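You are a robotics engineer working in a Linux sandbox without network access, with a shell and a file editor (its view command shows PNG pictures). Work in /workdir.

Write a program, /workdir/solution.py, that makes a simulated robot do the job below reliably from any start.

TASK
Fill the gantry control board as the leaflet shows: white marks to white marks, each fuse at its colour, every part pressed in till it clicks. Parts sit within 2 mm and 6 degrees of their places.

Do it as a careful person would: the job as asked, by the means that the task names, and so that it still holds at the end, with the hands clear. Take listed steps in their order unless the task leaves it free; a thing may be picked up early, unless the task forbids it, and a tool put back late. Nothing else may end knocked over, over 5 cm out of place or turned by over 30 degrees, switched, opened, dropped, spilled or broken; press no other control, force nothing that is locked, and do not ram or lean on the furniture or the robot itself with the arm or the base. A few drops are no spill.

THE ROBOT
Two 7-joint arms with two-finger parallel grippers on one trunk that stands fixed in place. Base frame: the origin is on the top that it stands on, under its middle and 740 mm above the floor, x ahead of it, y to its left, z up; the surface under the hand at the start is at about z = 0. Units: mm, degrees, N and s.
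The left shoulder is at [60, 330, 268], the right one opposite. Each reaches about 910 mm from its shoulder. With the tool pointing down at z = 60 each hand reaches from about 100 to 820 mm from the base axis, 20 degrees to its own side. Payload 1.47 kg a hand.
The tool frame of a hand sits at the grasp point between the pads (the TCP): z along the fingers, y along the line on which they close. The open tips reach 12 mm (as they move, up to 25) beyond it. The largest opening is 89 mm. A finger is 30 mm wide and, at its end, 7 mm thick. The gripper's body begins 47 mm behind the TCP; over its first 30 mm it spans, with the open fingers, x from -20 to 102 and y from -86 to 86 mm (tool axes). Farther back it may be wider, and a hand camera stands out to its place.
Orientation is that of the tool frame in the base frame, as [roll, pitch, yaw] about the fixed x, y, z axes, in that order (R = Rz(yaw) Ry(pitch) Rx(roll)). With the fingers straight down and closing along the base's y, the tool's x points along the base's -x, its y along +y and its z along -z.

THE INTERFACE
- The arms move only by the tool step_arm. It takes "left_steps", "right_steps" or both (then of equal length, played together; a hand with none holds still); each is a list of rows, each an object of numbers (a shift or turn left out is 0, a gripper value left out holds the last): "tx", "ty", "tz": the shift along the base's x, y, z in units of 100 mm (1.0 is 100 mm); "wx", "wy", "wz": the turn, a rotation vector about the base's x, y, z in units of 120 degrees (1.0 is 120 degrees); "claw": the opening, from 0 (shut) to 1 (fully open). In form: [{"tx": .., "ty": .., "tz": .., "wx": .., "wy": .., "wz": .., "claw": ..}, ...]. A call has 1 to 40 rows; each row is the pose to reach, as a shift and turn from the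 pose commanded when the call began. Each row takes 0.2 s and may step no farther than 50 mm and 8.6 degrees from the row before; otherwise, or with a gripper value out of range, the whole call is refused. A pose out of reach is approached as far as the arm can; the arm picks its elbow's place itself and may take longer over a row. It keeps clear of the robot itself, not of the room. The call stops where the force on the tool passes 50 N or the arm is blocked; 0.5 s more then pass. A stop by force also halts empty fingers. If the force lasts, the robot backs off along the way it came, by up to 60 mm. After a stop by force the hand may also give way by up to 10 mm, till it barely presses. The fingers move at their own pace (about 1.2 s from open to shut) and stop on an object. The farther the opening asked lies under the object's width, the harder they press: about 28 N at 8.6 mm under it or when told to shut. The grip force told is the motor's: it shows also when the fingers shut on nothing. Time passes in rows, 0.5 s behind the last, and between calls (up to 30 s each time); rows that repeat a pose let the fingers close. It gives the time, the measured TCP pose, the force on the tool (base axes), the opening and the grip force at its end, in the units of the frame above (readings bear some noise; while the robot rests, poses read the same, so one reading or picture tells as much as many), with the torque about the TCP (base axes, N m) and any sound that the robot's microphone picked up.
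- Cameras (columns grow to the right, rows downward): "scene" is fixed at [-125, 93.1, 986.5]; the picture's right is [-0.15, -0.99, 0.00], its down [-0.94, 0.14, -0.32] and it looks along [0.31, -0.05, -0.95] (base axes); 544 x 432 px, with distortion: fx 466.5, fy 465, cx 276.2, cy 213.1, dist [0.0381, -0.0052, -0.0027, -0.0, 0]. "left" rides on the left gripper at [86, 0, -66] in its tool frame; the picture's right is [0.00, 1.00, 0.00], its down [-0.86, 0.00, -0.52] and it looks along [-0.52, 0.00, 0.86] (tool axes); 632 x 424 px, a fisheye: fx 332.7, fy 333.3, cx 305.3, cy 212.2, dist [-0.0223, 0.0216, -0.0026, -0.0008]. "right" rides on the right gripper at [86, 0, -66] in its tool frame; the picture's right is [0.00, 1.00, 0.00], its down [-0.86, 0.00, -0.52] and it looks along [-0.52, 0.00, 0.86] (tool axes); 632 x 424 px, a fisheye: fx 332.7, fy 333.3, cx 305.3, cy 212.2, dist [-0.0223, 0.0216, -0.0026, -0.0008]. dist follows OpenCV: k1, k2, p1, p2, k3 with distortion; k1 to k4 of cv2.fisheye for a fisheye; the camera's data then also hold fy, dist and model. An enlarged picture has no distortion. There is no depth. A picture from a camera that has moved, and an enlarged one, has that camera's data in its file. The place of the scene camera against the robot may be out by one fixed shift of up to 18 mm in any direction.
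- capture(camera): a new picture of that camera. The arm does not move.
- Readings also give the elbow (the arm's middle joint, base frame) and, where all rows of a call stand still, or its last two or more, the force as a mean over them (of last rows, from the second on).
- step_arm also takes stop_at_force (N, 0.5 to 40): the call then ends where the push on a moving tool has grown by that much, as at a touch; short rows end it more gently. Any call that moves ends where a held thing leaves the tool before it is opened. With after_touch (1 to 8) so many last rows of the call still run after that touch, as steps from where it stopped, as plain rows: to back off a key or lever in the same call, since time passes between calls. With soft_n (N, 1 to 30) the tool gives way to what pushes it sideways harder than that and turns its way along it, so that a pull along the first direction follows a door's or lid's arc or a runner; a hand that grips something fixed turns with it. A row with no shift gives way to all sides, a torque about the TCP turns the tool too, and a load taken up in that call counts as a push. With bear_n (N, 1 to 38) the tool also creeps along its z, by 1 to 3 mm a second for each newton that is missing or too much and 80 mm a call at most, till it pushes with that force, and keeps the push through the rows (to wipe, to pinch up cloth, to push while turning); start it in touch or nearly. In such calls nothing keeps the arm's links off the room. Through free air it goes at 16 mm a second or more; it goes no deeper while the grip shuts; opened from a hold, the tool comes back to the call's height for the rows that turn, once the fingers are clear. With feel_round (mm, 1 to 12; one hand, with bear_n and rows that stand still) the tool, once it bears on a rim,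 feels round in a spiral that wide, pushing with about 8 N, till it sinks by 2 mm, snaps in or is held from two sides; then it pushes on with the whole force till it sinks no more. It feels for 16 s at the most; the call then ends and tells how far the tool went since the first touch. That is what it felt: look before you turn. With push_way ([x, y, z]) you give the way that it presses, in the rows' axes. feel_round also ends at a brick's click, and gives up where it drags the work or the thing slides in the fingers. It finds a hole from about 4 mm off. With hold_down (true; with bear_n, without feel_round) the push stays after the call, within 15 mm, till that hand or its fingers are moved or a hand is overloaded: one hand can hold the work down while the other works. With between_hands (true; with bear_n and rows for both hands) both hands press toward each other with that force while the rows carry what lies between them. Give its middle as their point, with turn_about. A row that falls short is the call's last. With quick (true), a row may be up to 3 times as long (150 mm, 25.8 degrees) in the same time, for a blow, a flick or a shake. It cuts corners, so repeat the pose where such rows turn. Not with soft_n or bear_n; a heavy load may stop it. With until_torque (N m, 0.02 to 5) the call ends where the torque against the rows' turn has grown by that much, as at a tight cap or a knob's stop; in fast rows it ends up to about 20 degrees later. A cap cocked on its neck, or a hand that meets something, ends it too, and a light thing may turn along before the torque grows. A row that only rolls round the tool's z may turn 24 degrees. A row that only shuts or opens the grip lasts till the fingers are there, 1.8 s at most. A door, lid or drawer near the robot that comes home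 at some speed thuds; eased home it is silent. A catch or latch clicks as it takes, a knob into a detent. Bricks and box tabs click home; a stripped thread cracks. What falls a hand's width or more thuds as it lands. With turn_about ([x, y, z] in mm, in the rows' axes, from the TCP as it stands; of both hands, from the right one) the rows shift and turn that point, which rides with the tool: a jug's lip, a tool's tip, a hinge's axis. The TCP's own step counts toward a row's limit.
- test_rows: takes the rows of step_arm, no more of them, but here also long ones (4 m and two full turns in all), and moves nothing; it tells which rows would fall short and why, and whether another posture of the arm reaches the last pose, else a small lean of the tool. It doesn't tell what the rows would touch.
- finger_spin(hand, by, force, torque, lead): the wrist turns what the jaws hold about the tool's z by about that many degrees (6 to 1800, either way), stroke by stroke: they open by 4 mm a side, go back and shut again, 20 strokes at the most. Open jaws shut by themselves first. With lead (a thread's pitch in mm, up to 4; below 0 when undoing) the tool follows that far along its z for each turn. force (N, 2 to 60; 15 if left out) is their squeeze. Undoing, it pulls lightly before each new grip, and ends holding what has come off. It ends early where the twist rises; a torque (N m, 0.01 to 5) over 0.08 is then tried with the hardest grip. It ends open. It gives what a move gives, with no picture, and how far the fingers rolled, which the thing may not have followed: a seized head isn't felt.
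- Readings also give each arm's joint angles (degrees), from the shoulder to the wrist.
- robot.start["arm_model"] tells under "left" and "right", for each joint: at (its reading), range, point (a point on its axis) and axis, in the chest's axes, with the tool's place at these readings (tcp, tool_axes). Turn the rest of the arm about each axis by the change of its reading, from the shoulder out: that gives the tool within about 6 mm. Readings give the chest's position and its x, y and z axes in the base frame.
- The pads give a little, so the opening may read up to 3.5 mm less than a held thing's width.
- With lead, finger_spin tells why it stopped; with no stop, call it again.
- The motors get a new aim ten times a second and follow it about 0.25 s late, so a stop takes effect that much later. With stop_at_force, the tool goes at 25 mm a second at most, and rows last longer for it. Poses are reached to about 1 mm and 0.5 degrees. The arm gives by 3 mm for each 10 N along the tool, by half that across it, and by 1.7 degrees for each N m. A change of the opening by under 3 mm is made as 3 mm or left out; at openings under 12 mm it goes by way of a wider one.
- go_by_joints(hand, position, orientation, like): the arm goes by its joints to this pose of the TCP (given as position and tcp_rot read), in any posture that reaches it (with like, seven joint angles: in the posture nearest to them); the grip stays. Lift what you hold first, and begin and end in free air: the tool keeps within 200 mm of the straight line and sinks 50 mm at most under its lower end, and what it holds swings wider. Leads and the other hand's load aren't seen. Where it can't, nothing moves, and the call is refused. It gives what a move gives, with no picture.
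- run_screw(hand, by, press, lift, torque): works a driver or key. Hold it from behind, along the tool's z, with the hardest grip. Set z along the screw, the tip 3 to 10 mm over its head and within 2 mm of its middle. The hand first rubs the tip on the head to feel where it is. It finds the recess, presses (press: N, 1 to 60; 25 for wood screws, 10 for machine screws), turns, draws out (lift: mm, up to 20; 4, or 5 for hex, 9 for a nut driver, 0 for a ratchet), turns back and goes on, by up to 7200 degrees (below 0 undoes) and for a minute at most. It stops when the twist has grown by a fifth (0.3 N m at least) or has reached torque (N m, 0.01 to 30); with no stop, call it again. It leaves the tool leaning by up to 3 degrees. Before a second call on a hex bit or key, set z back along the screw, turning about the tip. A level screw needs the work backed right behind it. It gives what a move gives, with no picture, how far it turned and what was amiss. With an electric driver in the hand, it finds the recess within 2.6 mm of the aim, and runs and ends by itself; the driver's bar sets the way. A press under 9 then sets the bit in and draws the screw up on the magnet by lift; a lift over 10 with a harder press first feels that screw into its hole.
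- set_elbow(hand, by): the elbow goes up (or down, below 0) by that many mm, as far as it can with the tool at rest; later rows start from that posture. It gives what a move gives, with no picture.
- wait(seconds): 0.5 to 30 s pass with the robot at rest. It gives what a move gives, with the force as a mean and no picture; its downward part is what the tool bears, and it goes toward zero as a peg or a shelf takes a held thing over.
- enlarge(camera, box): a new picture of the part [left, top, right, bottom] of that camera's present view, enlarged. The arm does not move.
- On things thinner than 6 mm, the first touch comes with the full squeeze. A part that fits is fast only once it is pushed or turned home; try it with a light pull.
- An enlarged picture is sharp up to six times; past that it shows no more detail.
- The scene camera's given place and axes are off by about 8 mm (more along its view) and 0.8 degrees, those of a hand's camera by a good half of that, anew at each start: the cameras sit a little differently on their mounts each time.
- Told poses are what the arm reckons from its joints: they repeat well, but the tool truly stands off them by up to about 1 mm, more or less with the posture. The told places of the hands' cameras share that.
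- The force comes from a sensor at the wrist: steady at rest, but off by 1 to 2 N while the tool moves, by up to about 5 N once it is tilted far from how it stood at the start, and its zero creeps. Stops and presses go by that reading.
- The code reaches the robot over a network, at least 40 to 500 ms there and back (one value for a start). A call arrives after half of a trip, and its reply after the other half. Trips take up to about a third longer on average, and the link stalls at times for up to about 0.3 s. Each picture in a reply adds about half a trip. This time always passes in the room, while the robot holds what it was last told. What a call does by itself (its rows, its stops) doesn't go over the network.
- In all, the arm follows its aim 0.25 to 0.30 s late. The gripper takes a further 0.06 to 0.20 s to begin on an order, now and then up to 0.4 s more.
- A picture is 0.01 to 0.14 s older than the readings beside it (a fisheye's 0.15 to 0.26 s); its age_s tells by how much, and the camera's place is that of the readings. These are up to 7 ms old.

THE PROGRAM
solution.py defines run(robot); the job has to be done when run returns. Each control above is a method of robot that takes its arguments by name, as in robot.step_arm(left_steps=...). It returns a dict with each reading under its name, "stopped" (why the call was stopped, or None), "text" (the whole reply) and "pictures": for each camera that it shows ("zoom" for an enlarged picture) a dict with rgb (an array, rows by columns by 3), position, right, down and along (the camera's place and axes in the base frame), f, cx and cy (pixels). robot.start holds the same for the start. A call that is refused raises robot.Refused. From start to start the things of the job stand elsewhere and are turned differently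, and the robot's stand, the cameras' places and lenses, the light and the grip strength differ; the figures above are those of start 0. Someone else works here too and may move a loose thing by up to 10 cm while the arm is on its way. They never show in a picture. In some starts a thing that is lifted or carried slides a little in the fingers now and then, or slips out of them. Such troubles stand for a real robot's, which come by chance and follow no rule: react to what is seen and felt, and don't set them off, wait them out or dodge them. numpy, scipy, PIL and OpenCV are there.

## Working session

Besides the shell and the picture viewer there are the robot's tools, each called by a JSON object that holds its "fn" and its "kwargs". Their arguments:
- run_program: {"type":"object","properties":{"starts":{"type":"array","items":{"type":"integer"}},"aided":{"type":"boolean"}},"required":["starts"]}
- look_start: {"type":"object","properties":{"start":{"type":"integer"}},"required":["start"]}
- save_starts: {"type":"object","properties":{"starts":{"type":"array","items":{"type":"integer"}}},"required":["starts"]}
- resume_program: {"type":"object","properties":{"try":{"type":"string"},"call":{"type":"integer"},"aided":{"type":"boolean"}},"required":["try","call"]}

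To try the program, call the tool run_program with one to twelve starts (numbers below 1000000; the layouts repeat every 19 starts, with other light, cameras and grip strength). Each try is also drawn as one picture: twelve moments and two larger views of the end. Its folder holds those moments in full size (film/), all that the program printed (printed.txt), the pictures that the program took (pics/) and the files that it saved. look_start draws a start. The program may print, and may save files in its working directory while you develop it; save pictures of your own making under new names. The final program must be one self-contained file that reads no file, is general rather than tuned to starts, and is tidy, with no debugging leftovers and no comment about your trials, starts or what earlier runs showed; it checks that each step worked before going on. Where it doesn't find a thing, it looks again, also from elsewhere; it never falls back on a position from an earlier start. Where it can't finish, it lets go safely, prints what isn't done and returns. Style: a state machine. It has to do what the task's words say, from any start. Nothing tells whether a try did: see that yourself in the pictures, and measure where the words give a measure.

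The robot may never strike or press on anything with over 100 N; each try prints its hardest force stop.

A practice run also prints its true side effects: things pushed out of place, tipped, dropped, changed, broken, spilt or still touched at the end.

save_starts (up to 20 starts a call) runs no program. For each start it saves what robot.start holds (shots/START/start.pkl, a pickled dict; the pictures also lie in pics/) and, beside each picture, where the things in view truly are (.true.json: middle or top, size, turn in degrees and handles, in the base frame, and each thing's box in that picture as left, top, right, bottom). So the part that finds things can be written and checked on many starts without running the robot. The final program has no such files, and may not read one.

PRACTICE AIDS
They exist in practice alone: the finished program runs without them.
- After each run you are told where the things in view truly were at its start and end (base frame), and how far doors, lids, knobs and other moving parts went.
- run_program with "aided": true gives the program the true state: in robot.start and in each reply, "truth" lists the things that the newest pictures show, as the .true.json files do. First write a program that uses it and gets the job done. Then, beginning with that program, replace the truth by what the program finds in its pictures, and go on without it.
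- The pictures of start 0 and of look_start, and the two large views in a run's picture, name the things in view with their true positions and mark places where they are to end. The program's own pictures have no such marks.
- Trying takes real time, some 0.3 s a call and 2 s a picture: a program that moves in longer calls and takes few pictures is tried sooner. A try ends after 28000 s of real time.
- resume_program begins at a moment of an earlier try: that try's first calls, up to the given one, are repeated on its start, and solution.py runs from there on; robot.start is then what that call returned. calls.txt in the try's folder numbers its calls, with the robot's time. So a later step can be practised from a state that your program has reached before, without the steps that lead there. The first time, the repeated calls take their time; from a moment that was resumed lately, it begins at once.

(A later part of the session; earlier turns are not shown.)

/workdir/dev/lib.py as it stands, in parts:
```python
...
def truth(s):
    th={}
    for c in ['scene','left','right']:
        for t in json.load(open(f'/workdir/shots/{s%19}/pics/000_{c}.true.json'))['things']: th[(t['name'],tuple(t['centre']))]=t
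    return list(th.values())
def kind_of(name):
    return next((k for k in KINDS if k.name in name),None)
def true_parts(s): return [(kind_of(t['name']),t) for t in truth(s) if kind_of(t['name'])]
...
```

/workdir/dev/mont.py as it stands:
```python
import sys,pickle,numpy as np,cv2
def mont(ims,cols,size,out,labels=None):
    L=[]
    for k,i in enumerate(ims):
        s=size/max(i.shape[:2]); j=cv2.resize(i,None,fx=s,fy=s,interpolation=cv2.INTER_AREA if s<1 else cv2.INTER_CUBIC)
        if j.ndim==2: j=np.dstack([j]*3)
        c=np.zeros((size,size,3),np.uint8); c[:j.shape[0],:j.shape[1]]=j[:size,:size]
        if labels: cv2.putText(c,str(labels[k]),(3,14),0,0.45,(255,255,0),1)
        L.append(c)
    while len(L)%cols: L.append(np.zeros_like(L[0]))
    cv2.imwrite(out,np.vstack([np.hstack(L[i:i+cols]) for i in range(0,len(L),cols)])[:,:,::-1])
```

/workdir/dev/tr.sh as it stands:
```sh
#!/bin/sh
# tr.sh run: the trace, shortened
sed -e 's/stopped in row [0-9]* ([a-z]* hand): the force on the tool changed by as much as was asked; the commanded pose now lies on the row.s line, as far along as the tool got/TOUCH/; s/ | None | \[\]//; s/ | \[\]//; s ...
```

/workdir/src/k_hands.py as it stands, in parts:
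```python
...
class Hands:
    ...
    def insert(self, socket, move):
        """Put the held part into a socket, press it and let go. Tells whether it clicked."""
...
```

View /workdir/viz/a.png

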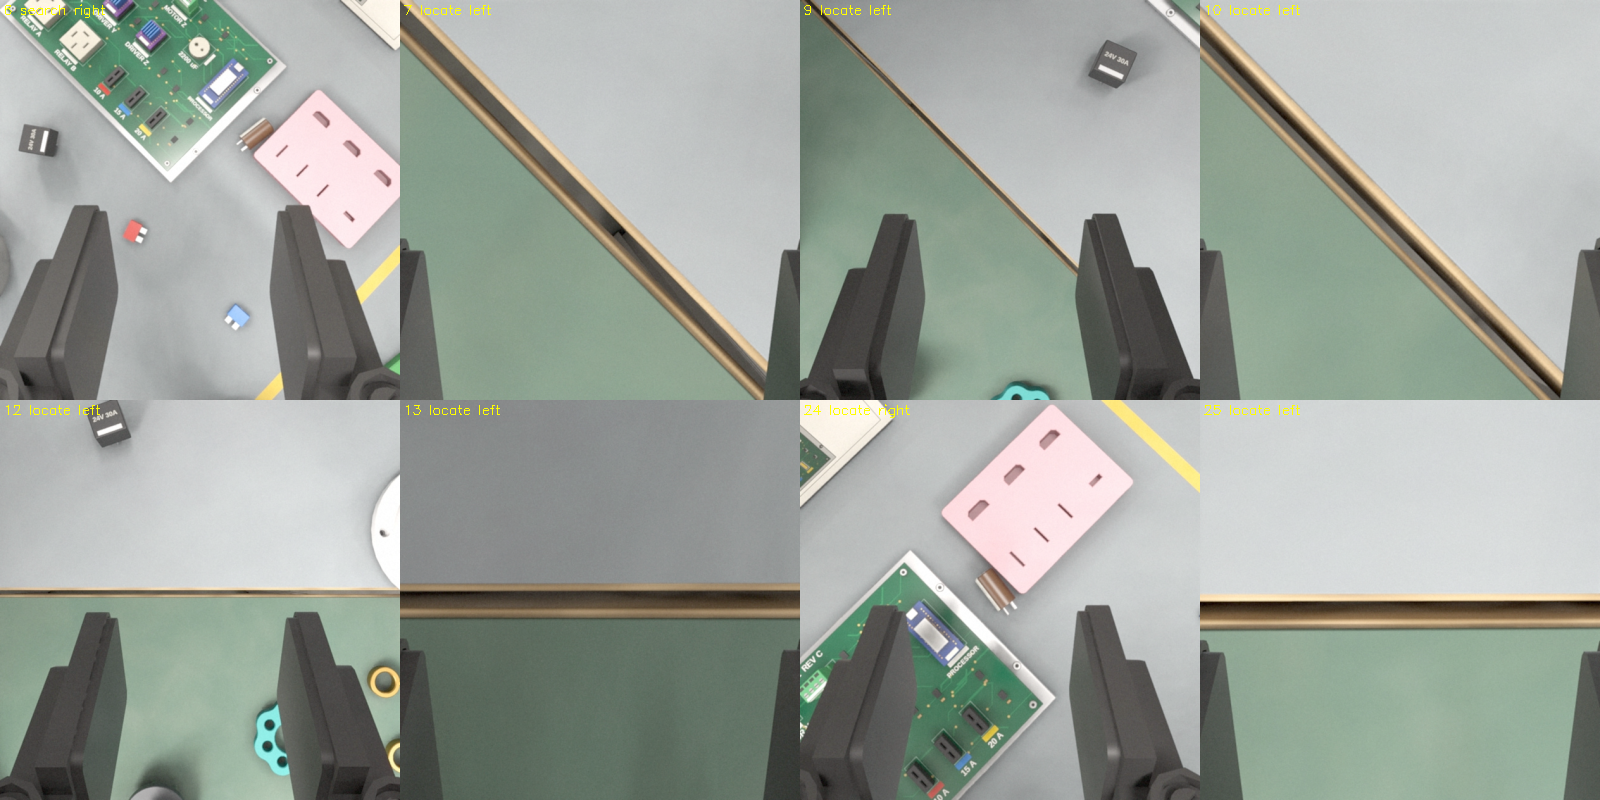

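```bash
cd /workdir; dev/tr.sh 024_start0 > /tmp/tr.txt; wc -l /tmp/tr.txt; sed -n 1,175p /tmp/tr.txt | cut -c1-200
```

```text
590 /tmp/tr.txt
[S0 c0 t=0 real=0] begin None
[S1 c2 t=2 real=1] survey None
[S2 c73 t=86 real=93] choose None
[S3 c73 t=86 real=93] locate PROCESSOR
[S4 c73 t=86 real=93] approach PROCESSOR
 plan [403.57 -4.32 9.5] ('right', 0.3, 'hold1 w12 +13 z[-0. 0. -1.] x[-1. 0. 0.] tip[-1. 0. 6.12] A172')
 #75 right {} pos [366.6, -441.4, 318.2] F [0.1, 0.0, -0.1] w 24.9 g 0.1
 followed#22 processor worth 0.66 sup 0.81 moved [0.2 0.04 -0.52] turned [0.55 0.25 -0.04]
[S5 c79 t=124 real=109] pick PROCESSOR
 #82 right {'saf': 4.0} pos [403.0, -4.4, 36.8] F [0.2, -0.1, -0.1] w 24.9 g 0.1
 #83 right {} pos [403.1, -4.3, 36.8] F [0.1, 0.1, 0.1] w 12.3 g 28.1
[S6 c85 t=131 real=113] route PROCESSOR
 followed#23 processor worth 0.58 sup 0.77 moved [-0.52 0.4 0.14] turned [-0. -0.43 0.01]
[S7 c87 t=132 real=115] insert PROCESSOR
 followed#24 processor worth 0.58 sup 0.77 moved [0.98 0.16 -0.13] turned [0.01 0.35 -0.19]
 goal [315.96 -57.48 51.52] from here [-1.79 -0.63 -15.58 0.09 0.34 0.2] hold1 w12 +13 z[-0. -0. -1.] x[-1. -0. 0.] tip[-1.11 -0.17 6.4] A172
 followed#25 processor worth 0.53 sup 0.70 moved [-0.01 0.22 0.1] turned [0. -0.12 -0.04]
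 goal [316.06 -57.4 51.37] from here [-0.89 -0.31 -10.34 0.07 0.24 0.07] hold1 w12 +13 z[-0.01 -0. -1.] x[-1. -0. 0.01] tip[-1.09 -0.22 6.31] A172
 #96 right {'bear_n': 28, 'push_way': [-0.0, -0.0, -1.0], 'feel_round': 3} pos [317.4, -57.3, 51.2] F [-0.3, -0.4, 0.7] w 12.3 g 27.9 | stopped in row 3 (right hand): it sank and bears again, or is he
 #97 right {} pos [317.4, -57.3, 51.2] F [0.0, 0.2, -0.2] w 18.4 g 0.0
[S8 c99 t=148 real=130] verify PROCESSOR
 height#26 0.9762324891028902
[S9 c101 t=150 real=131] choose PROCESSOR
[S10 c101 t=150 real=131] locate DRIVER X
[S11 c101 t=150 real=131] approach DRIVER X
 plan [259.32 252.02 11.45] ('right', 1.0, 'hold1 w12.25 +13 z[-0. 0. -1.] x[-1. 0. 0.] tip[1.48 0. 6.83] A132')
 #102 right {} pos [317.2, -57.3, 85.1] F [0.3, 0.1, -0.2] w 25.3 g 0.0
 followed#27 driver worth 0.76 sup 0.93 moved [-0.87 0.36 1.12] turned [-0.08 0.13 -0.2]
[S12 c106 t=156 real=136] pick DRIVER X
 #109 right {'saf': 4.0} pos [260.3, 252.5, 39.5] F [0.2, 0.2, 0.0] w 25.3 g 0.1
 #110 right {} pos [260.4, 252.6, 39.4] F [0.2, -0.1, 0.0] w 12.3 g 28.0
[S13 c112 t=163 real=140] route DRIVER X
 followed#28 driver worth 0.61 sup 0.88 moved [-0.15 0.3 -0.04] turned [0.15 0.33 -0.16]
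[S14 c114 t=164 real=142] insert DRIVER X
 followed#29 driver worth 0.56 sup 0.87 moved [-0.49 0.25 0.37] turned [0.11 -0.83 -0.05]
 goal [303.56 125.49 52.02] from here [0.34 -0.94 -16.68 -0.08 -0.81 -0.25] hold1 w12.25 +13 z[-0.01 -0. -1.] x[-1. -0. 0.01] tip[2.31 -0.25 7.01] A132
 followed#30 driver worth 0.53 sup 0.86 moved [-0.23 0.27 0.28] turned [0.02 0.23 -0.05]
 goal [303.69 125.1 51.72] from here [-0.54 -0.1 -10.48 0.08 0.24 0.27] hold1 w12.25 +13 z[-0.01 -0. -1.] x[-1. -0. 0.01] tip[2.54 -0.27 6.74] A132
 #123 right {'bear_n': 28, 'push_way': [-0.0, -0.0, -1.0], 'feel_round': 3} pos [303.6, 127.0, 59.1] F [0.4, 0.6, 1.2] w 12.3 g 27.4 | stopped in row 3 (right hand): it sank and bears again, or is hel
 followed#31 driver worth 0.54 sup 0.87 moved [0.05 0.25 0.27] turned [-0.04 -0.89 0.01]
 goal [303.79 125.5 51.48] from here [-0.28 -0.29 -10.62 -0.07 -0.83 -0.03] hold1 w12.25 +13 z[-0.02 0. -1.] x[-1. 0. 0.02] tip[2.5 -0.25 6.43] A147
 #129 right {'bear_n': 34, 'push_way': [-0.0, -0.0, -1.0], 'feel_round': 5} pos [303.8, 126.7, 59.0] F [-0.9, -1.6, 3.1] w 12.3 g 27.9 | stopped in row 3 (right hand): it sank and bears again, or is h
 TROUBLE the driver does not enter DRIVER X
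[S15 c132 t=194 real=168] recover DRIVER X
 #133 right {} pos [304.4, 126.2, 86.8] F [0.3, -0.3, 0.1] w 12.3 g 27.5
[S16 c133 t=195 real=169] route DRIVER X
 followed#32 driver worth 0.63 sup 0.87 moved [0.42 0.27 -0.09] turned [0.47 0.25 -0.12]
[S17 c135 t=196 real=171] lay_down DRIVER X
 #139 right {'saf': 4.0} pos [212.2, 239.7, 38.9] F [0.2, 0.2, 0.7] w 12.3 g 28.3 | TOUCH
 #140 right {} pos [212.2, 239.7, 38.8] F [0.0, 0.2, -0.3] w 22.4 g 0.0
[S18 c142 t=206 real=178] locate DRIVER X
[S19 c142 t=206 real=178] approach DRIVER X
 plan [210.19 239.88 11.64] ('right', 0.9, 'hold1 w12.25 +13 z[-0.02 0. -1.] x[1. 0. -0.02] tip[1.42 0. 6.95] A132')
 #143 right {} pos [211.7, 239.7, 74.2] F [0.0, -0.1, 0.1] w 25.6 g 0.0
 followed#33 driver worth 0.68 sup 0.87 moved [1.25 0.13 0.68] turned [-0.05 0.27 0.]
[S20 c147 t=214 real=183] pick DRIVER X
 #150 right {'saf': 4.0} pos [212.8, 240.5, 38.9] F [-0.3, 0.1, 0.1] w 25.6 g 0.0
 #151 right {} pos [212.8, 240.4, 39.0] F [0.1, 0.2, 0.0] w 12.7 g 27.5
[S21 c153 t=220 real=187] route DRIVER X
 followed#34 driver worth 0.52 sup 0.88 moved [0.25 -0.19 0.46] turned [0.2 1.79 -0.22]
[S22 c155 t=221 real=189] insert DRIVER X
 followed#35 driver worth 0.37 sup 0.81 moved [-0.19 -0.19 0.18] turned [0.16 0.19 -0.18]
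 goal [301.77 125.67 51.71] from here [0.08 0.03 -15.79 0.1 -0.17 0.27] hold1 w12.25 +13 z[0.01 -0. -1.] x[1. 0. 0.01] tip[1.16 0.2 6.6] A144
 followed#36 driver worth 0.27 sup 0.80 moved [-0.01 -0.21 -0.06] turned [0.13 0.28 -0.14]
 goal [301.91 125.56 51.73] from here [0.34 -0.2 -10.17 0.12 -0.46 0.21] hold1 w12.25 +13 z[0.02 -0. -1.] x[1. 0. 0.02] tip[1.17 0.22 6.66] A139
 #164 right {'bear_n': 28, 'push_way': [-0.0, -0.0, -1.0], 'feel_round': 3} pos [302.4, 125.4, 52.8] F [0.1, -0.4, 0.7] w 12.3 g 28.1 | stopped in row 3 (right hand): it sank and bears again, or is he
 #165 right {} pos [302.3, 125.4, 52.7] F [0.3, 0.2, 0.0] w 19.2 g 0.1
[S23 c167 t=237 real=203] verify DRIVER X
 height#37 0.9389681946991697
[S24 c169 t=238 real=204] choose DRIVER X
[S25 c169 t=238 real=204] locate DRIVER Y
[S26 c169 t=238 real=204] approach DRIVER Y
 plan [117.16 225.93 11.42] ('right', 2.7, 'hold1 w12.25 +13 z[-0.21 0. -0.98] x[0.98 0. -0.21] tip[12.77 0. 5.66] A85')
 #170 right {} pos [302.5, 125.4, 87.7] F [0.1, 0.3, -0.1] w 25.3 g 0.1
 REFUSED go_by_joints it found no way there; nothing moved
 REFUSED go_by_joints it found no way there; nothing moved
 REFUSED go_by_joints it found no way there; nothing moved
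 REFUSED go_by_joints it found no way there; nothing moved
 REFUSED go_by_joints it found no way there; nothing moved
 followed#38 driver worth 0.66 sup 0.90 moved [-0.64 -0.17 0.87] turned [-0. -0.06 -0.25]
[S27 c176 t=248 real=212] pick DRIVER Y
 #179 right {'saf': 4.0} pos [125.4, 210.5, 37.3] F [-0.1, 0.2, 0.1] w 25.3 g 0.1
 #180 right {} pos [125.5, 210.3, 37.1] F [0.1, 0.3, 0.2] w 12.3 g 28.1
 test: right hand would fall short: row 4, 5 (row 4: the arm would meet the other arm; short by 14.0 mm and 0.0 degrees; no clear posture reaches the last pose from here; it does with the tool turned 
 test: right hand would fall short: row 5 (row 5: the arm would meet the other arm; short by 3.0 mm and 0.0 degrees; no clear posture reaches the last pose from here; it does with the tool turned by [
[S28 c184 t=254 real=216] route DRIVER Y
 followed#39 driver worth 0.39 sup 0.68 moved [1.54 -3.77 -1.6] turned [-0.01 7.33 -0.02]
[S29 c186 t=255 real=218] insert DRIVER Y
 TROUBLE the right hand cannot get there (the right hand ends 45 mm from its aim)
[S30 c189 t=258 real=220] recover DRIVER Y
 #190 right {} pos [125.4, 210.4, 74.3] F [-0.2, 0.1, -0.3] w 12.3 g 27.9
[S31 c190 t=259 real=221] route DRIVER Y
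 followed#40 driver worth 0.44 sup 0.73 moved [-0.98 1.04 -1.02] turned [-0.08 -1.13 -0.01]
[S32 c192 t=260 real=223] lay_down DRIVER Y
 TROUBLE the right hand cannot get there (the right hand ends 50 mm from its aim)
[S33 c194 t=263 real=225] recover DRIVER Y
 #195 right {} pos [125.4, 210.4, 74.2] F [-0.1, 0.2, -0.3] w 12.3 g 27.8
[S34 c195 t=264 real=225] route DRIVER Y
 followed#41 driver worth 0.45 sup 0.75 moved [-0.81 0.8 -0.5] turned [-0.08 1.59 0.04]
[S35 c197 t=265 real=227] lay_down DRIVER Y
 TROUBLE the right hand cannot get there (the right hand ends 50 mm from its aim)
[S36 c199 t=267 real=229] recover DRIVER Y
 #200 right {} pos [125.4, 210.4, 74.3] F [0.0, 0.2, -0.3] w 12.3 g 28.5
[S37 c200 t=268 real=230] lay_down DRIVER Y
 TROUBLE the right hand cannot get there (the right hand ends 50 mm from its aim)
[S38 c202 t=270 real=231] recover DRIVER Y
 #203 right {} pos [125.4, 210.4, 74.3] F [-0.2, 0.2, -0.5] w 12.3 g 28.1
[S39 c203 t=271 real=232] route DRIVER Y
 followed#42 driver worth 0.45 sup 0.74 moved [-0.38 0.04 -0.41] turned [-0.09 -1. 0.04]
[S40 c205 t=272 real=234] lay_down DRIVER Y
 TROUBLE the right hand cannot get there (the right hand ends 50 mm from its aim)
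[S41 c207 t=275 real=236] recover DRIVER Y
 #208 right {} pos [125.4, 210.4, 74.3] F [0.1, 0.0, -0.2] w 12.3 g 27.8
[S42 c208 t=276 real=237] route DRIVER Y
 followed#43 driver worth 0.45 sup 0.73 moved [-0.32 -0.05 -0.07] turned [-0.07 -0.12 0.06]
[S43 c210 t=277 real=238] lay_down DRIVER Y
 TROUBLE the right hand cannot get there (the right hand ends 50 mm from its aim)
[S44 c211 t=278 real=240] recover DRIVER Y
 #212 right {} pos [125.4, 210.4, 74.2] F [-0.3, 0.0, -0.6] w 12.3 g 27.6
[S45 c212 t=279 real=240] lay_down DRIVER Y
 TROUBLE the right hand cannot get there (the right hand ends 50 mm from its aim)
[S46 c214 t=281 real=242] recover DRIVER Y
 #215 right {} pos [125.4, 210.4, 74.3] F [-0.4, 0.1, -0.4] w 12.3 g 27.7
[S47 c215 t=282 real=243] route DRIVER Y
 followed#44 driver worth 0.55 sup 0.91 moved [-0.69 0.72 0.54] turned [0.06 -7.69 0.03]
[S48 c217 t=283 real=245] insert DRIVER Y
 TROUBLE the right hand cannot get there (the right hand ends 50 mm from its aim)
[S49 c220 t=286 real=247] recover DRIVER Y
 #221 right {} pos [125.4, 210.4, 74.3] F [-0.2, 0.3, -0.4] w 12.3 g 27.2
[S50 c221 t=287 real=248] route DRIVER Y
 followed#45 driver worth 0.55 sup 0.91 moved [-0.15 -0.36 0.2] turned [0.04 -0.06 0.02]
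[S51 c223 t=288 real=250] lay_down DRIVER Y
 TROUBLE the right hand cannot get there (the right hand ends 50 mm from its aim)
[S52 c226 t=292 real=253] recover DRIVER Y
 #227 right {} pos [125.4, 210.4, 74.3] F [-0.2, 0.2, -0.3] w 12.3 g 27.8
[S53 c227 t=293 real=253] lay_down DRIVER Y
 TROUBLE the right hand cannot get there (the right hand ends 50 mm from its aim)
[S54 c230 t=295 real=256] recover DRIVER Y
 #231 right {} pos [125.4, 210.4, 74.3] F [-0.1, 0.4, -0.5] w 12.3 g 28.1
[S55 c231 t=296 real=256] route DRIVER Y
 followed#46 driver worth 0.53 sup 0.88 moved [-0.24 -0.17 -0.11] turned [0.04 -0.09 0.01]
[S56 c233 t=298 real=259] lay_down DRIVER Y
 TROUBLE the right hand cannot get there (the right hand ends 50 mm from its aim)
[S57 c236 t=301 real=261] recover DRIVER Y
 #237 right {} pos [125.4, 210.4, 74.3] F [-0.3, 0.1, -0.6] w 12.3 g 27.4
[S58 c237 t=302 real=262] route DRIVER Y
 followed#47 driver worth 0.54 sup 0.90 moved [-0.27 -0.06 0.03] turned [0.06 0.03 0.02]
[S59 c239 t=303 real=264] lay_down DRIVER Y
 TROUBLE the right hand cannot get there (the right hand ends 50 mm from its aim)
[S60 c242 t=306 real=266] recover DRIVER Y
 #243 right {} pos [125.4, 210.4, 74.3] F [-0.2, 0.1, -0.4] w 12.3 g 27.6
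[S61 c243 t=307 real=267] lay_down DRIVER Y
 TROUBLE the right hand cannot get there (the right hand ends 50 mm from its aim)
[S62 c246 t=310 real=270] recover DRIVER Y
 #247 right {} pos [125.4, 210.4, 74.3] F [-0.2, 0.1, -0.1] w 12.3 g 27.7
[S63 c247 t=311 real=270] route DRIVER Y
 followed#48 driver worth 0.52 sup 0.88 moved [-0.24 -0.18 -0.06] turned [0.04 -0. 0.]
[S64 c249 t=312 real=272] lay_down DRIVER Y
 TROUBLE the right hand cannot get there (the right hand ends 50 mm from its aim)
[S65 c252 t=315 real=275] recover DRIVER Y
 #253 right {} pos [125.4, 210.4, 74.2] F [-0.2, 0.4, -0.4] w 12.3 g 28.3
[S66 c253 t=316 real=276] route DRIVER Y
 followed#49 driver worth 0.54 sup 0.90 moved [-0.27 -0.06 0.13] turned [0.06 -0.04 0.02]
[S67 c255 t=317 real=278] lay_down DRIVER Y
 TROUBLE the right hand cannot get there (the right hand ends 50 mm from its aim)
[S68 c258 t=320 real=280] recover DRIVER Y
 #259 right {} pos [125.4, 210.4, 74.2] F [-0.3, 0.2, -0.6] w 12.3 g 27.8
[S69 c259 t=321 real=281] lay_down DRIVER Y
 #262 right {'saf': 4.0} pos [185.8, 211.3, 40.1] F [-0.5, -0.2, 0.4] w 12.3 g 27.8 | TOUCH
 #263 right {} pos [185.7, 211.2, 40.0] F [-0.4, 0.2, 0.1] w 22.4 g 0.0
[S70 c265 t=329 real=287] locate DRIVER Y
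[S71 c265 t=329 real=287] approach DRIVER Y
 plan [170.06 220.09 11.42] ('right', 2.1, 'hold1 w12.25 +13 z[-0.21 0. -0.98] x[0.98 0. -0.21] tip[-4.85 0. 9.37] A120')
 #266 right {} pos [185.5, 211.3, 75.0] F [-0.3, 0.2, -0.2] w 25.6 g 0.0
 followed#50 driver worth 0.72 sup 0.92 moved [-0.2 -0.17 1.08] turned [0.04 -0.09 0.19]
```

```bash
cd /workdir; cat > /tmp/t.py <<'E'
import sys; sys.path.insert(0,'/workdir/dev')
from lib import *
ims=[]
for s in range(19):
    T=truth(s); P=np.array([t['centre'] for k,t in true_parts(s)])
    o={t['name']:np.round(t['centre'][:2]).astype(int).tolist() for t in T if not kind_of(t['name'])}
    print(s,len(P),'x',P[:,0].min().round(),P[:,0].max().round(),'y',P[:,1].min().round(),P[:,1].max().round(),{k[:14]:v for k,v in o.items()})
    im=cv2.imread(f'/workdir/shots/{s}/pics/000_scene.png')[:,:,::-1]; ims.append(cv2.resize(im,(400,400)))
mont([ims[i] for i in (1,4,8,11,12,15,6,18)],4,400,'/workdir/viz/a.png',[str(i) for i in (1,4,8,11,12,15,6,18)])
E
python /tmp/t.py
```

```text
0 13 x 84.0 575.0 y -231.0 252.0 {'pink parts hol': [335, -195], 'control board ': [569, 52], 'white puzzle p': [380, -368]}
1 13 x 144.0 505.0 y -142.0 470.0 {'dark output fl': [352, 700], 'pink parts hol': [385, -45], 'teal lobed dis': [246, 646]}
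2 13 x 140.0 466.0 y -259.0 373.0 {'control board ': [576, 56], 'pink parts hol': [335, -195], 'white puzzle p': [380, -368]}
3 13 x 28.0 441.0 y -267.0 289.0 {'control board ': [579, 36], 'pink parts hol': [216, -232], 'white puzzle p': [380, -368]}
4 13 x 132.0 483.0 y -266.0 329.0 {'control board ': [577, 33], 'pink parts hol': [335, -195], 'dark output fl': [302, 550]}
5 13 x 113.0 442.0 y -156.0 313.0 {'pink parts hol': [388, -232], 'control board ': [573, 78], 'white puzzle p': [380, -368]}
6 13 x 132.0 541.0 y -305.0 260.0 {'control board ': [550, -50], 'pink parts hol': [333, -192], 'white puzzle p': [380, -368]}
7 13 x 206.0 511.0 y -298.0 363.0 {'pink parts hol': [385, -195], 'control board ': [621, 48], 'white puzzle p': [430, -368]}
8 13 x 150.0 560.0 y -120.0 431.0 {'control board ': [607, 128], 'pink parts hol': [385, -45], 'dark output fl': [352, 700]}
9 13 x 84.0 417.0 y -264.0 309.0 {'pink parts hol': [335, -195], 'control board ': [564, 40], 'white puzzle p': [380, -368]}
10 13 x 122.0 505.0 y -256.0 370.0 {'control board ': [534, 75], 'pink parts hol': [335, -145], 'dark output fl': [302, 600]}
11 13 x 113.0 545.0 y -304.0 299.0 {'white puzzle p': [430, -368], 'pink parts hol': [399, -185], 'pink puzzle pi': [390, -475]}
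12 13 x 54.0 361.0 y -93.0 496.0 {'control board ': [504, 207], 'pink parts hol': [175, -41], 'dark output fl': [252, 700]}
13 13 x 90.0 432.0 y -310.0 304.0 {'control board ': [562, 52], 'pink parts hol': [335, -195], 'white puzzle p': [380, -368]}
14 13 x 171.0 490.0 y -297.0 313.0 {'pink parts hol': [385, -195], 'white puzzle p': [430, -368], 'control board ': [630, 51]}
15 13 x 127.0 441.0 y -307.0 321.0 {'white puzzle p': [380, -368], 'pink parts hol': [335, -195], 'pink puzzle pi': [340, -475]}
16 13 x 142.0 479.0 y -182.0 435.0 {'pink parts hol': [385, -95], 'control board ': [629, 58], 'white puzzle p': [430, -268]}
17 13 x 188.0 547.0 y -242.0 372.0 {'pink parts hol': [385, -145], 'control board ': [628, 125], 'white puzzle p': [430, -318]}
18 13 x 153.0 491.0 y -120.0 443.0 {'control board ': [604, 89], 'dark output fl': [352, 650], 'pink parts hol': [385, -95]}
```

View /workdir/viz/a.png

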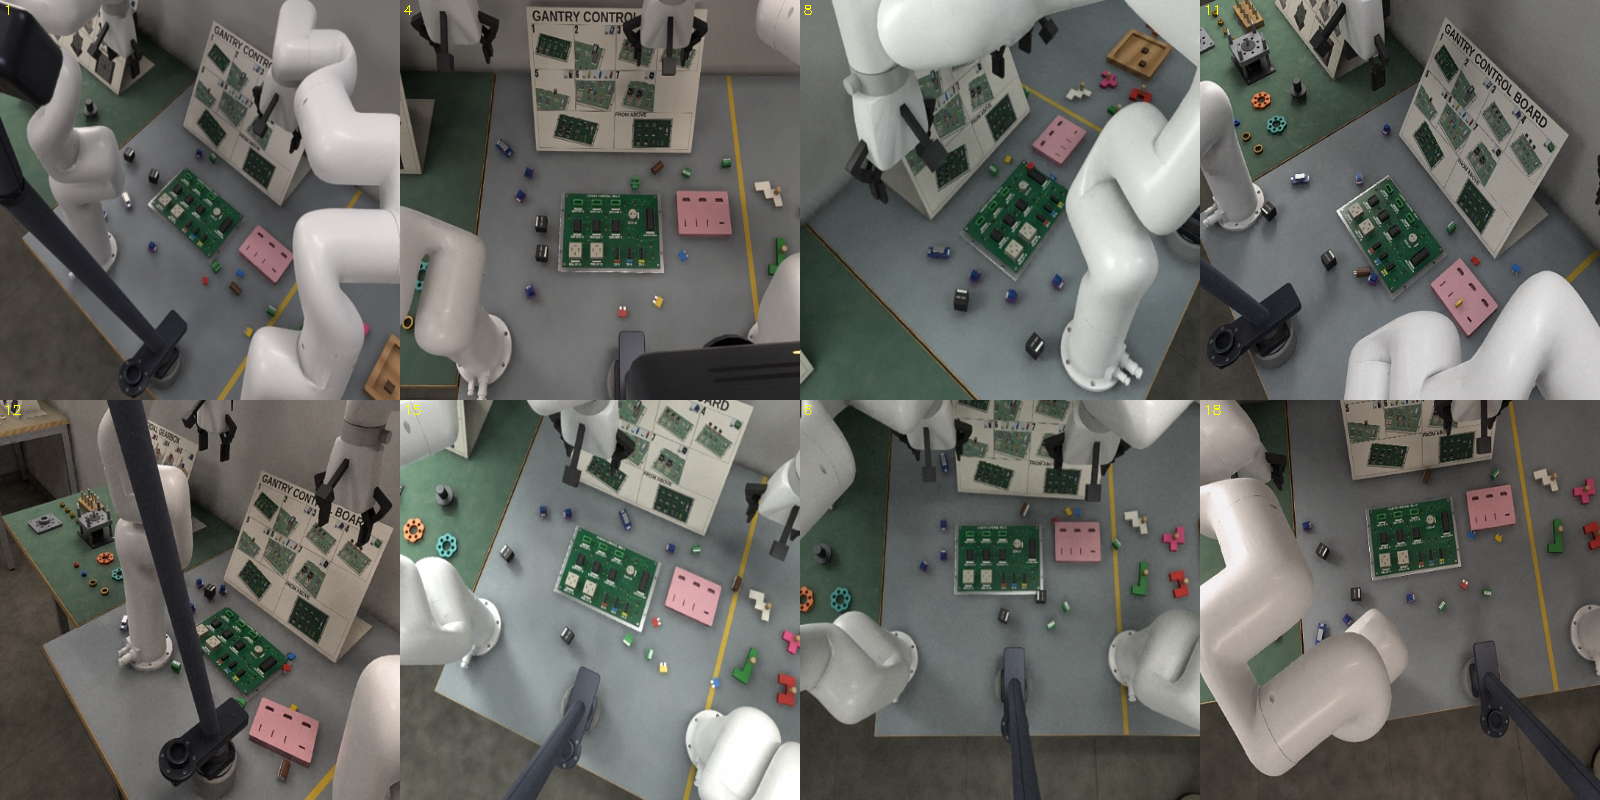

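```bash
cd /workdir; sed -n 176,420p /tmp/tr.txt | cut -c1-180 | grep -v '^ #[0-9]* [a-z]* {} '; grep -h "feel_round" /tmp/tr.txt | sed 's/.*stopped/stopped/' | head -5
```

```text
[S72 c269 t=334 real=291] pick DRIVER Y
 #272 right {'saf': 4.0} pos [169.8, 219.9, 40.7] F [-0.4, 0.2, -0.4] w 25.3 g 0.0
[S73 c275 t=340 real=295] route DRIVER Y
 followed#51 driver worth 0.60 sup 0.83 moved [-0.29 -0.27 0.17] turned [-0.51 0.65 0.07]
[S74 c277 t=341 real=297] insert DRIVER Y
 followed#52 driver worth 0.49 sup 0.83 moved [0.66 -0.27 0.63] turned [-0.38 0.16 -0.01]
 goal [299.91 77.25 53.34] from here [-2.34 0.02 -16.01 -0.06 -0.27 0.06] hold1 w12.25 +13 z[-0.19 0.01 -0.98] x[0.98 0. -0.19] tip[-5.81 0.25 8.6] A132
 followed#53 driver worth 0.33 sup 0.76 moved [-0.05 -0.29 -0.07] turned [-0.26 0.34 -0.02]
 goal [300.07 77.37 53.45] from here [-1.57 -0.19 -9.42 0.06 -0.59 0.05] hold1 w12.25 +13 z[-0.19 0. -0.98] x[0.98 0. -0.19] tip[-5.78 0.27 8.63] A131
 #286 right {'bear_n': 28, 'push_way': [-0.0, -0.0, -1.0], 'feel_round': 3} pos [301.2, 77.9, 54.5] F [-0.7, -0.8, 0.8] w 12.3 g 27.9 | stopped in row 3 (right hand): it sank and b
[S75 c289 t=358 real=311] verify DRIVER Y
 height#54 0.9783030933253034
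[S76 c291 t=359 real=313] choose DRIVER Y
[S77 c291 t=359 real=313] locate DRIVER Z
[S78 c291 t=359 real=313] approach DRIVER Z
 plan [84.5 150.72 11.5] ('right', 1.0, 'hold1 w12.25 +13 z[0. 0. -1.] x[-1. 0. -0.] tip[-4.5 0. 6.8] A132')
 followed#55 driver worth 0.62 sup 0.90 moved [-1.19 0.37 0.4] turned [-0.29 -0.03 0.04]
[S79 c297 t=369 real=319] pick DRIVER Z
 #300 right {'saf': 4.0} pos [80.0, 148.1, 37.7] F [-0.4, 0.2, -0.3] w 25.3 g 0.1
[S80 c303 t=376 real=322] route DRIVER Z
 followed#56 driver worth 0.42 sup 0.87 moved [-0.47 0. 0.4] turned [0.14 -0.26 0.12]
[S81 c305 t=376 real=324] insert DRIVER Z
 followed#57 driver worth 0.45 sup 0.76 moved [-0.06 0.25 0.24] turned [0.03 -0.73 -0.01]
 goal [296.97 29.22 51.06] from here [0.14 -0.12 -16.24 0.38 -0.76 0.04] hold1 w12.25 +13 z[-0.02 -0. -1.] x[-1. -0. 0.02] tip[-4.1 -0.25 5.68] A155
 followed#58 driver worth 0.42 sup 0.80 moved [-0.3 0.26 0.19] turned [0.06 0.99 -0.06]
 goal [296.84 29.38 50.85] from here [-0.16 -0.38 -10.35 -0.2 0.93 0.04] hold1 w12.25 +13 z[0. -0. -1.] x[-1. -0. -0.] tip[-3.8 -0.27 5.43] A162
 #314 right {'bear_n': 28, 'push_way': [-0.0, -0.0, -1.0], 'feel_round': 3} pos [295.7, 29.2, 51.6] F [-0.7, 0.2, 0.8] w 12.3 g 27.5 | stopped in row 3 (right hand): it sank and be
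[S82 c317 t=396 real=341] verify DRIVER Z
 height#59 0.8438753609871998
[S83 c319 t=397 real=343] choose DRIVER Z
[S84 c319 t=397 real=343] locate MOTOR X
[S85 c319 t=397 real=343] approach MOTOR X
 plan [249.06 -136.78 11.97] ('left', 0.4, 'hold1 w22 +13 z[-0. 0. -1.] x[1. 0. -0.] tip[-0.01 0. 5.02] A139')
 followed#60 terminal block worth 0.73 sup 0.84 moved [-0.2 0.56 0.55] turned [-0.03 0.09 -0.03]
[S86 c325 t=407 real=349] pick MOTOR X
 #328 left {'saf': 4.0} pos [249.7, -136.2, 39.0] F [-0.3, -0.7, 0.0] w 34.8 g 0.0
[S87 c331 t=414 real=354] route MOTOR X
 followed#61 terminal block worth 0.66 sup 0.87 moved [0. -0.51 0.75] turned [0.3 2.21 0.1]
[S88 c333 t=415 real=356] insert MOTOR X
 followed#62 terminal block worth 0.59 sup 0.80 moved [0.4 0.04 0.42] turned [0.23 -0.87 0.1]
 goal [349.44 124.88 51.23] from here [1.03 -0.15 -18.35 -0.19 0.97 -0.05] hold1 w22 +13 z[0.02 -0. -1.] x[1. -0. 0.02] tip[-0.93 -0.04 4.06] A156
 followed#63 terminal block worth 0.58 sup 0.82 moved [-0.38 0.03 -0.18] turned [0.24 0.85 0.09]
 goal [349.54 124.93 51.54] from here [1.27 0.08 -11.82 0.01 -0.87 -0.04] hold1 w22 +13 z[0.03 -0. -1.] x[1. -0. 0.03] tip[-0.55 -0.03 4.23] A156
 #342 left {'bear_n': 28, 'push_way': [-0.0, -0.0, -1.0], 'feel_round': 3} pos [350.0, 124.9, 52.7] F [-0.2, -1.0, 0.8] w 22.0 g 27.9 | stopped in row 3 (left hand): it sank and be
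[S89 c345 t=431 real=372] verify MOTOR X
 height#64 0.7154775319656883
[S90 c347 t=432 real=373] choose MOTOR X
[S91 c347 t=432 real=373] locate MOTOR Y
[S92 c347 t=432 real=373] approach MOTOR Y
 plan [575.48 -215.13 11.99] ('right', 1.5, 'hold0 w13 +13 z[0. 0. -1.] x[0. 1. 0.] tip[0. 12. 5.03] A154')
 followed#65 terminal block worth 0.73 sup 0.88 moved [-0.74 0.51 0.28] turned [0.11 0.18 0.18]
[S93 c352 t=442 real=380] pick MOTOR Y
 #355 right {'saf': 4.0} pos [577.2, -226.7, 38.0] F [0.1, 0.1, -0.3] w 26.4 g 0.1
[S94 c358 t=449 real=384] route MOTOR Y
 followed#66 terminal block worth 0.67 sup 0.83 moved [0.18 -0.46 0.44] turned [0.25 0.24 0.06]
[S95 c360 t=450 real=386] insert MOTOR Y
 followed#67 terminal block worth 0.55 sup 0.75 moved [0.14 1.22 -0.85] turned [1.65 0.06 -0.03]
 goal [350.83 89. 52.4] from here [-0.18 0.48 -17.7 -0.15 1.91 0.15] hold0 w13 +13 z[0. -0.03 -1.] x[-0. 1. -0.03] tip[-0.14 10.75 5.34] A154
 followed#68 terminal block worth 0.51 sup 0.77 moved [0.12 -0.04 0.04] turned [-0.36 0.13 -0.]
 goal [350.67 89.22 52.55] from here [-0.84 0.46 -11.93 0.16 -0.15 0.14] hold0 w13 +13 z[0. -0.03 -1.] x[0. 1. -0.03] tip[-0.13 10.77 5.37] A154
 #370 right {'bear_n': 28, 'push_way': [-0.0, -0.0, -1.0], 'feel_round': 3} pos [352.1, 90.3, 53.8] F [-0.4, -1.0, 1.1] w 13.1 g 28.6 | stopped in row 3 (right hand): it sank and b
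[S96 c373 t=478 real=411] verify MOTOR Y
 height#69 0.8586691222312473
[S97 c375 t=480 real=413] choose MOTOR Y
[S98 c375 t=480 real=413] locate MOTOR Z
 inspect [399.34 -85.3 6.14] (([399.26, -84.94, 6.35]), ([1. , 0. , 0.01]), 0.57)
[S99 c381 t=486 real=421] approach MOTOR Z
 plan [399.26 -84.94 6.57] ('left', 19.7, 'hold1 w22 +6 z[-0.68 0. 0.74] x[0.74 0. 0.68] tip[13.73 0. 18.93] A12')
 followed#72 terminal block worth 0.58 sup 0.95 moved [-0.24 -0.45 0.32] turned [-0.01 -0.12 -0.07]
[S100 c387 t=497 real=428] pick MOTOR Z
 #390 left {'saf': 4.0} pos [396.3, -84.6, 37.6] F [-0.5, -0.6, 0.2] w 28.9 g 0.1
[S101 c393 t=504 real=432] route MOTOR Z
 followed#73 terminal block worth 0.66 sup 0.96 moved [0.48 -0.2 0.04] turned [-0.01 1.63 0.03]
[S102 c395 t=505 real=433] lay_down MOTOR Z
 #398 left {'saf': 4.0} pos [313.6, 320.1, 36.3] F [-0.5, -1.0, 1.2] w 22.0 g 27.6 | TOUCH
[S103 c401 t=516 real=442] locate MOTOR Z
 inspect [292.86 319.89 13.36] (([283.12, 319.68, 6.72]), ([1. , 0. , 0.01]), 0.61)
[S104 c408 t=524 real=450] approach MOTOR Z
 plan [283.12 319.68 6.54] ('right', 5.4, 'hold1 w22 +13 z[-1. 0. -0.01] x[-0.01 0. 1.] tip[-4.37 0. -9.52] A56')
 followed#76 terminal block worth 0.69 sup 0.85 moved [-0.03 0.6 0.1] turned [-0.2 0.34 -0.05]
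[S105 c414 t=536 real=461] pick MOTOR Z
 #417 right {'saf': 4.0} pos [269.5, 320.3, 27.4] F [-0.3, 0.2, -0.5] w 34.8 g 0.1
[S106 c420 t=543 real=465] route MOTOR Z
 followed#77 terminal block worth 0.56 sup 0.87 moved [-0.16 -0.08 -0.2] turned [-0.06 0.76 0.05]
 meeting hold1 w22 +13 z[-1. 0. -0.02] x[-0.02 -0. 1.] tip[-3.71 -0.06 -9.63] A55 -> hold0 w13 +11 z[0. 0. -1.] x[0. 1. 0.] tip[0. 0. 8.66] A176 [('right', ([289.92, -45.33, 89.91]
[S107 c422 t=544 real=468] pass_over MOTOR Z
 followed#78 terminal block worth 0.47 sup 0.92 moved [1.05 0.28 0.57] turned [0.64 -2.23 0.09]
 #431 left {'saf': 4.0} pos [291.3, 1.2, 104.9] F [-0.6, -0.9, 0.2] w 23.9 g 0.0
[S108 c434 t=564 real=484] route MOTOR Z
 followed#79 terminal block worth 0.44 sup 0.82 moved [-0.96 -0.58 -0.68] turned [-0.4 0.2 0.1]
[S109 c436 t=565 real=486] insert MOTOR Z
 followed#80 terminal block worth 0.25 sup 0.73 moved [-0.1 -0.71 -0.45] turned [-0.46 0.04 0.03]
 goal [351.22 30.32 57.41] from here [-0.09 -0.22 -17.19 -0.17 -0.29 -0.17] hold0 w13 +11 z[0. 0.02 -1.] x[0. 1. 0.02] tip[0.1 1.87 10.18] A120
 followed#81 terminal block worth 0.31 sup 0.78 moved [-0.12 0.23 0.14] turned [0.23 0.09 0.04]
 goal [351.17 30.25 57.25] from here [-0.23 -0.05 -12.45 -0.12 -0.06 -0.18] hold0 w13 +11 z[0. 0.01 -1.] x[0. 1. 0.01] tip[0.11 1.66 10.04] A130
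 #446 left {'bear_n': 28, 'push_way': [-0.0, -0.0, -1.0], 'feel_round': 3} pos [351.4, 30.1, 57.5] F [-1.1, -1.0, 1.0] w 12.7 g 28.6 | stopped in row 3 (left hand): it sank and bea
[S110 c449 t=589 real=506] verify MOTOR Z
 height#82 0.8588478910669322
[S111 c451 t=590 real=508] choose MOTOR Z
[S112 c451 t=590 real=508] locate 2200 uF
 inspect [409.78 -118.17 7.94] (([409.69, -118.22, 8.67]), ([1. , -0.01, 0.]), 0.59)
[S113 c458 t=600 real=517] approach 2200 uF
 plan [409.69 -118.22 9.] ('left', 4.8, 'hold1 w18 +13 z[-1. 0.01 -0.] x[-0. 0. 1.] tip[-5. 0.05 -2.] A78')
 followed#85 capacitor worth 0.79 sup 0.92 moved [0.4 -0.4 -0.15] turned [-0.04 -0.19 0.39]
[S114 c464 t=628 real=544] pick 2200 uF
 #467 left {'saf': 4.0} pos [424.6, -115.8, 29.1] F [-0.4, -1.0, 0.4] w 30.8 g 0.0
[S115 c470 t=634 real=548] route 2200 uF
 followed#86 capacitor worth 0.49 sup 0.92 moved [-0.23 -0.09 0.62] turned [0.01 0.26 0.52]
 meeting hold1 w18 +13 z[-1. 0.02 -0.] x[-0. 0. 1.] tip[-5.21 0.15 -2.36] A78 -> hold1 w18 +11 z[0. 0. -1.] x[-0. -1. 0.] tip[0. 0. 15.41] A93 [('left', ([290.32, 44.24, 88.84]), (
[S116 c472 t=635 real=553] pass_over 2200 uF
 followed#87 capacitor worth 0.37 sup 0.92 moved [0.31 -0.68 -0.04] turned [-0.35 -0.32 -91.08]
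 #481 right {'saf': 4.0} pos [289.7, -0.6, 105.0] F [0.2, 0.7, 0.4] w 27.9 g 0.1
[S117 c484 t=654 real=568] route 2200 uF
 followed#88 capacitor worth 0.28 sup 0.70 moved [-0.7 0.45 -0.68] turned [0.06 -0.22 -3.45]
[S118 c486 t=655 real=570] insert 2200 uF
 followed#89 capacitor worth 0.56 sup 0.86 moved [-0.51 -0.16 -0.41] turned [0.38 0.19 -150.88]
 goal [326.3 -13.52 62.96] from here [-1.6 0.44 -16.23 0.89 -0.25 150.83] hold1 w18 +11 z[0.01 -0. -1.] x[-0.91 0.41 -0.01] tip[-0.8 0.22 16.83] A78
 REFUSED go_by_joints it found no way there; nothing moved
 TROUBLE go_by_joints was refused: it found no way there; nothing moved
[S119 c491 t=663 real=580] recover 2200 uF
[S120 c492 t=664 real=581] route 2200 uF
 followed#90 capacitor worth 0.57 sup 0.86 moved [-0.17 -0.12 -0.19] turned [-0.02 0.21 -4.]
[S121 c494 t=665 real=583] insert 2200 uF
 followed#91 capacitor worth 0.49 sup 0.73 moved [-0.2 0.39 -0.44] turned [-3.1 4.83 -110.03]
 goal [327.41 -16.88 63.48] from here [-5.27 1.39 -16.29 5.89 3.14 110.14] hold1 w18 +11 z[0. 0.1 -1.] x[-0.01 -1. -0.1] tip[0.27 -1.12 17.38] A78
 #499 go_by_joints right {} pos [324.8, -25.6, 50.0] F [-0.5, -4.0, -1.7] w 17.7 g 27.2 | stopped (right hand): the force on the tool passed its limit at 50 N (the readings are fro
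 TROUBLE the right hand was stopped (right hand): the force on the tool passed its limit at 50 N (the readings are from after the stop); the commanded pose is now the measured one
[S122 c499 t=674 real=591] recover 2200 uF
[S123 c500 t=675 real=592] route 2200 uF
 followed#92 capacitor worth 0.18 sup 0.37 moved [8.01 -0.89 0.23] turned [-15.85 -3.28 -28.02]
 TROUBLE the capacitor does not show in the right hand as it should
[S124 c502 t=676 real=594] recover 2200 uF
[S125 c503 t=677 real=595] lay_down 2200 uF
 #507 right {'saf': 4.0} pos [210.3, -159.6, 46.9] F [-0.2, -0.2, -0.2] w 17.7 g 28.3
[S126 c510 t=692 real=608] locate 2200 uF
 inspect [210.25 -158.9 16.87] (([204.7, -142.1, 6.6]), ([0.73, -0.68, 0.03]), 0.42)
[S127 c516 t=698 real=616] approach 2200 uF
 plan [204.7 -142.1 9.32] ('left', 4.7, 'hold1 w18 +13 z[-0.73 0.68 -0.03] x[0.02 -0.02 -1.] tip[-3.61 3.37 -2.14] A78')
 followed#95 capacitor worth 0.53 sup 0.85 moved [-0.26 6.59 -0.06] turned [0.1 -0.26 -0.77]
[S128 c522 t=726 real=647] approach 2200 uF
 plan [204.45 -135.51 9.26] ('left', 4.7, 'hold1 w18 +13 z[-0.74 0.67 -0.02] x[0.02 -0.02 -1.] tip[-3.66 3.33 -2.13] A78')
 followed#96 capacitor worth 0.55 sup 0.87 moved [0.03 -0.04 -0.08] turned [-0.07 -0.06 0.01]
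[S129 c526 t=747 real=674] pick 2200 uF
 #529 left {'saf': 4.0} pos [206.6, -149.6, 29.5] F [-1.1, -1.2, 0.3] w 30.4 g 0.0
[S130 c532 t=754 real=680] route 2200 uF
 followed#97 capacitor worth 0.40 sup 0.91 moved [-0.06 -0.32 -0.16] turned [-0.4 -0.59 2.37]
 meeting hold1 w18 +13 z[-0.71 0.7 -0.01] x[0.01 -0.01 -1.] tip[-3.28 3.32 -1.27] A78 -> hold1 w18 +11 z[0. 0. -1.] x[-0. -1. 0.] tip[0. 0. 16.81] A78 [('left', ([289.81, 44.71, 89
[S131 c534 t=755 real=684] pass_over 2200 uF
 followed#98 capacitor worth 0.47 sup 0.90 moved [-0.6 2.46 -1.95] turned [-0.76 -0.94 -0.82]
 TROUBLE the capacitor has slid in the left hand
[S132 c542 t=770 real=699] recover 2200 uF
[S133 c543 t=771 real=700] route 2200 uF
 followed#99 capacitor worth 0.40 sup 0.79 moved [0.08 2.25 -0.93] turned [-0.5 -0.58 -0.44]
 meeting hold1 w18 +13 z[-0.72 0.7 0.] x[-0. 0. -1.] tip[-4.06 4.06 1.05] A93 -> hold1 w18 +11 z[0. 0. -1.] x[-0. -1. 0.] tip[0. 0. 18.69] A78 [('left', ([298.68, 42.19, 86.49]), (
[S134 c545 t=772 real=704] pass_over 2200 uF
 followed#100 capacitor worth 0.44 sup 0.86 moved [-0.1 0.16 0.03] turned [-0.95 -0.12 0.47]
 #555 right {'saf': 4.0} pos [289.7, 0.7, 105.4] F [0.2, 0.8, 0.1] w 27.6 g 0.1
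[S135 c558 t=794 real=725] route 2200 uF
 followed#101 capacitor worth 0.65 sup 0.92 moved [-0.13 0.19 -1.77] turned [-0.72 -0.19 0.7]
[S136 c560 t=794 real=727] insert 2200 uF
 REFUSED go_by_joints it found no way there; nothing moved
 REFUSED go_by_joints it found no way there; nothing moved
 REFUSED go_by_joints it found no way there; nothing moved
 REFUSED go_by_joints it found no way there; nothing moved
 REFUSED go_by_joints it found no way there; nothing moved
 TROUBLE the right hand cannot get there (go_by_joints was refused: it found no way there; nothing moved)
[S137 c564 t=802 real=737] recover 2200 uF
[S138 c565 t=804 real=738] route 2200 uF
 followed#102 capacitor worth 0.69 sup 0.93 moved [0.13 0.01 0.] turned [-0.02 -0.31 -0.96]
[S139 c567 t=805 real=740] lay_down 2200 uF
 REFUSED go_by_joints it found no way there; nothing moved
 REFUSED go_by_joints it found no way there; nothing moved
 REFUSED go_by_joints it found no way there; nothing moved
 REFUSED go_by_joints it found no way there; nothing moved
 REFUSED go_by_joints it found no way there; nothing moved
 REFUSED go_by_joints it found no way there; nothing moved
 TROUBLE the right hand cannot get there (go_by_joints was refused: it found no way there; nothing moved)
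[S140 c570 t=810 real=748] recover 2200 uF
[S141 c571 t=811 real=749] lay_down 2200 uF
 REFUSED go_by_joints it found no way there; nothing moved
 REFUSED go_by_joints it found no way there; nothing moved
 REFUSED go_by_joints it found no way there; nothing moved
 REFUSED go_by_joints it found no way there; nothing moved
 REFUSED go_by_joints it found no way there; nothing moved
 REFUSED go_by_joints it found no way there; nothing moved
 REFUSED go_by_joints it found no way there; nothing moved
 REFUSED go_by_joints it found no way there; nothing moved
 REFUSED go_by_joints it found no way there; nothing moved
 TROUBLE the right hand cannot get there (go_by_joints was refused: it found no way there; nothing moved)
[S142 c573 t=814 real=757] recover 2200 uF
[S143 c574 t=816 real=758] route 2200 uF
 followed#103 capacitor worth 0.64 sup 0.93 moved [0.04 -0.09 -0.14] turned [0.11 -0.23 0.79]
[S144 c576 t=816 real=760] lay_down 2200 uF
 REFUSED go_by_joints it found no way there; nothing moved
 REFUSED go_by_joints it found no way there; nothing moved
 REFUSED go_by_joints it found no way there; nothing moved
 REFUSED go_by_joints it found no way there; nothing moved
 REFUSED go_by_joints it found no way there; nothing moved
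 TROUBLE the right hand cannot get there (go_by_joints was refused: it found no way there; nothing moved)
[S145 c576 t=816 real=764] recover 2200 uF
[S146 c577 t=819 real=765] route 2200 uF
 followed#104 capacitor worth 0.65 sup 0.93 moved [0.13 -0.12 -0.] turned [0.01 -0.16 -0.05]
[S147 c579 t=820 real=767] lay_down 2200 uF
 REFUSED go_by_joints it found no way there; nothing moved
stopped in row 3 (right hand): it sank and bears again, or is held from two sides; the commanded pose is now the measured one | snap
stopped in row 3 (right hand): it sank and bears again, or is held from two sides; the commanded pose is now the measured one
stopped in row 3 (right hand): it sank and bears again, or is held from two sides; the commanded pose is now the measured one
stopped in row 3 (right hand): it sank and bears again, or is held from two sides; the commanded pose is now the measured one | snap
stopped in row 3 (right hand): it sank and bears again, or is held from two sides; the commanded pose is now the measured one | snap
```

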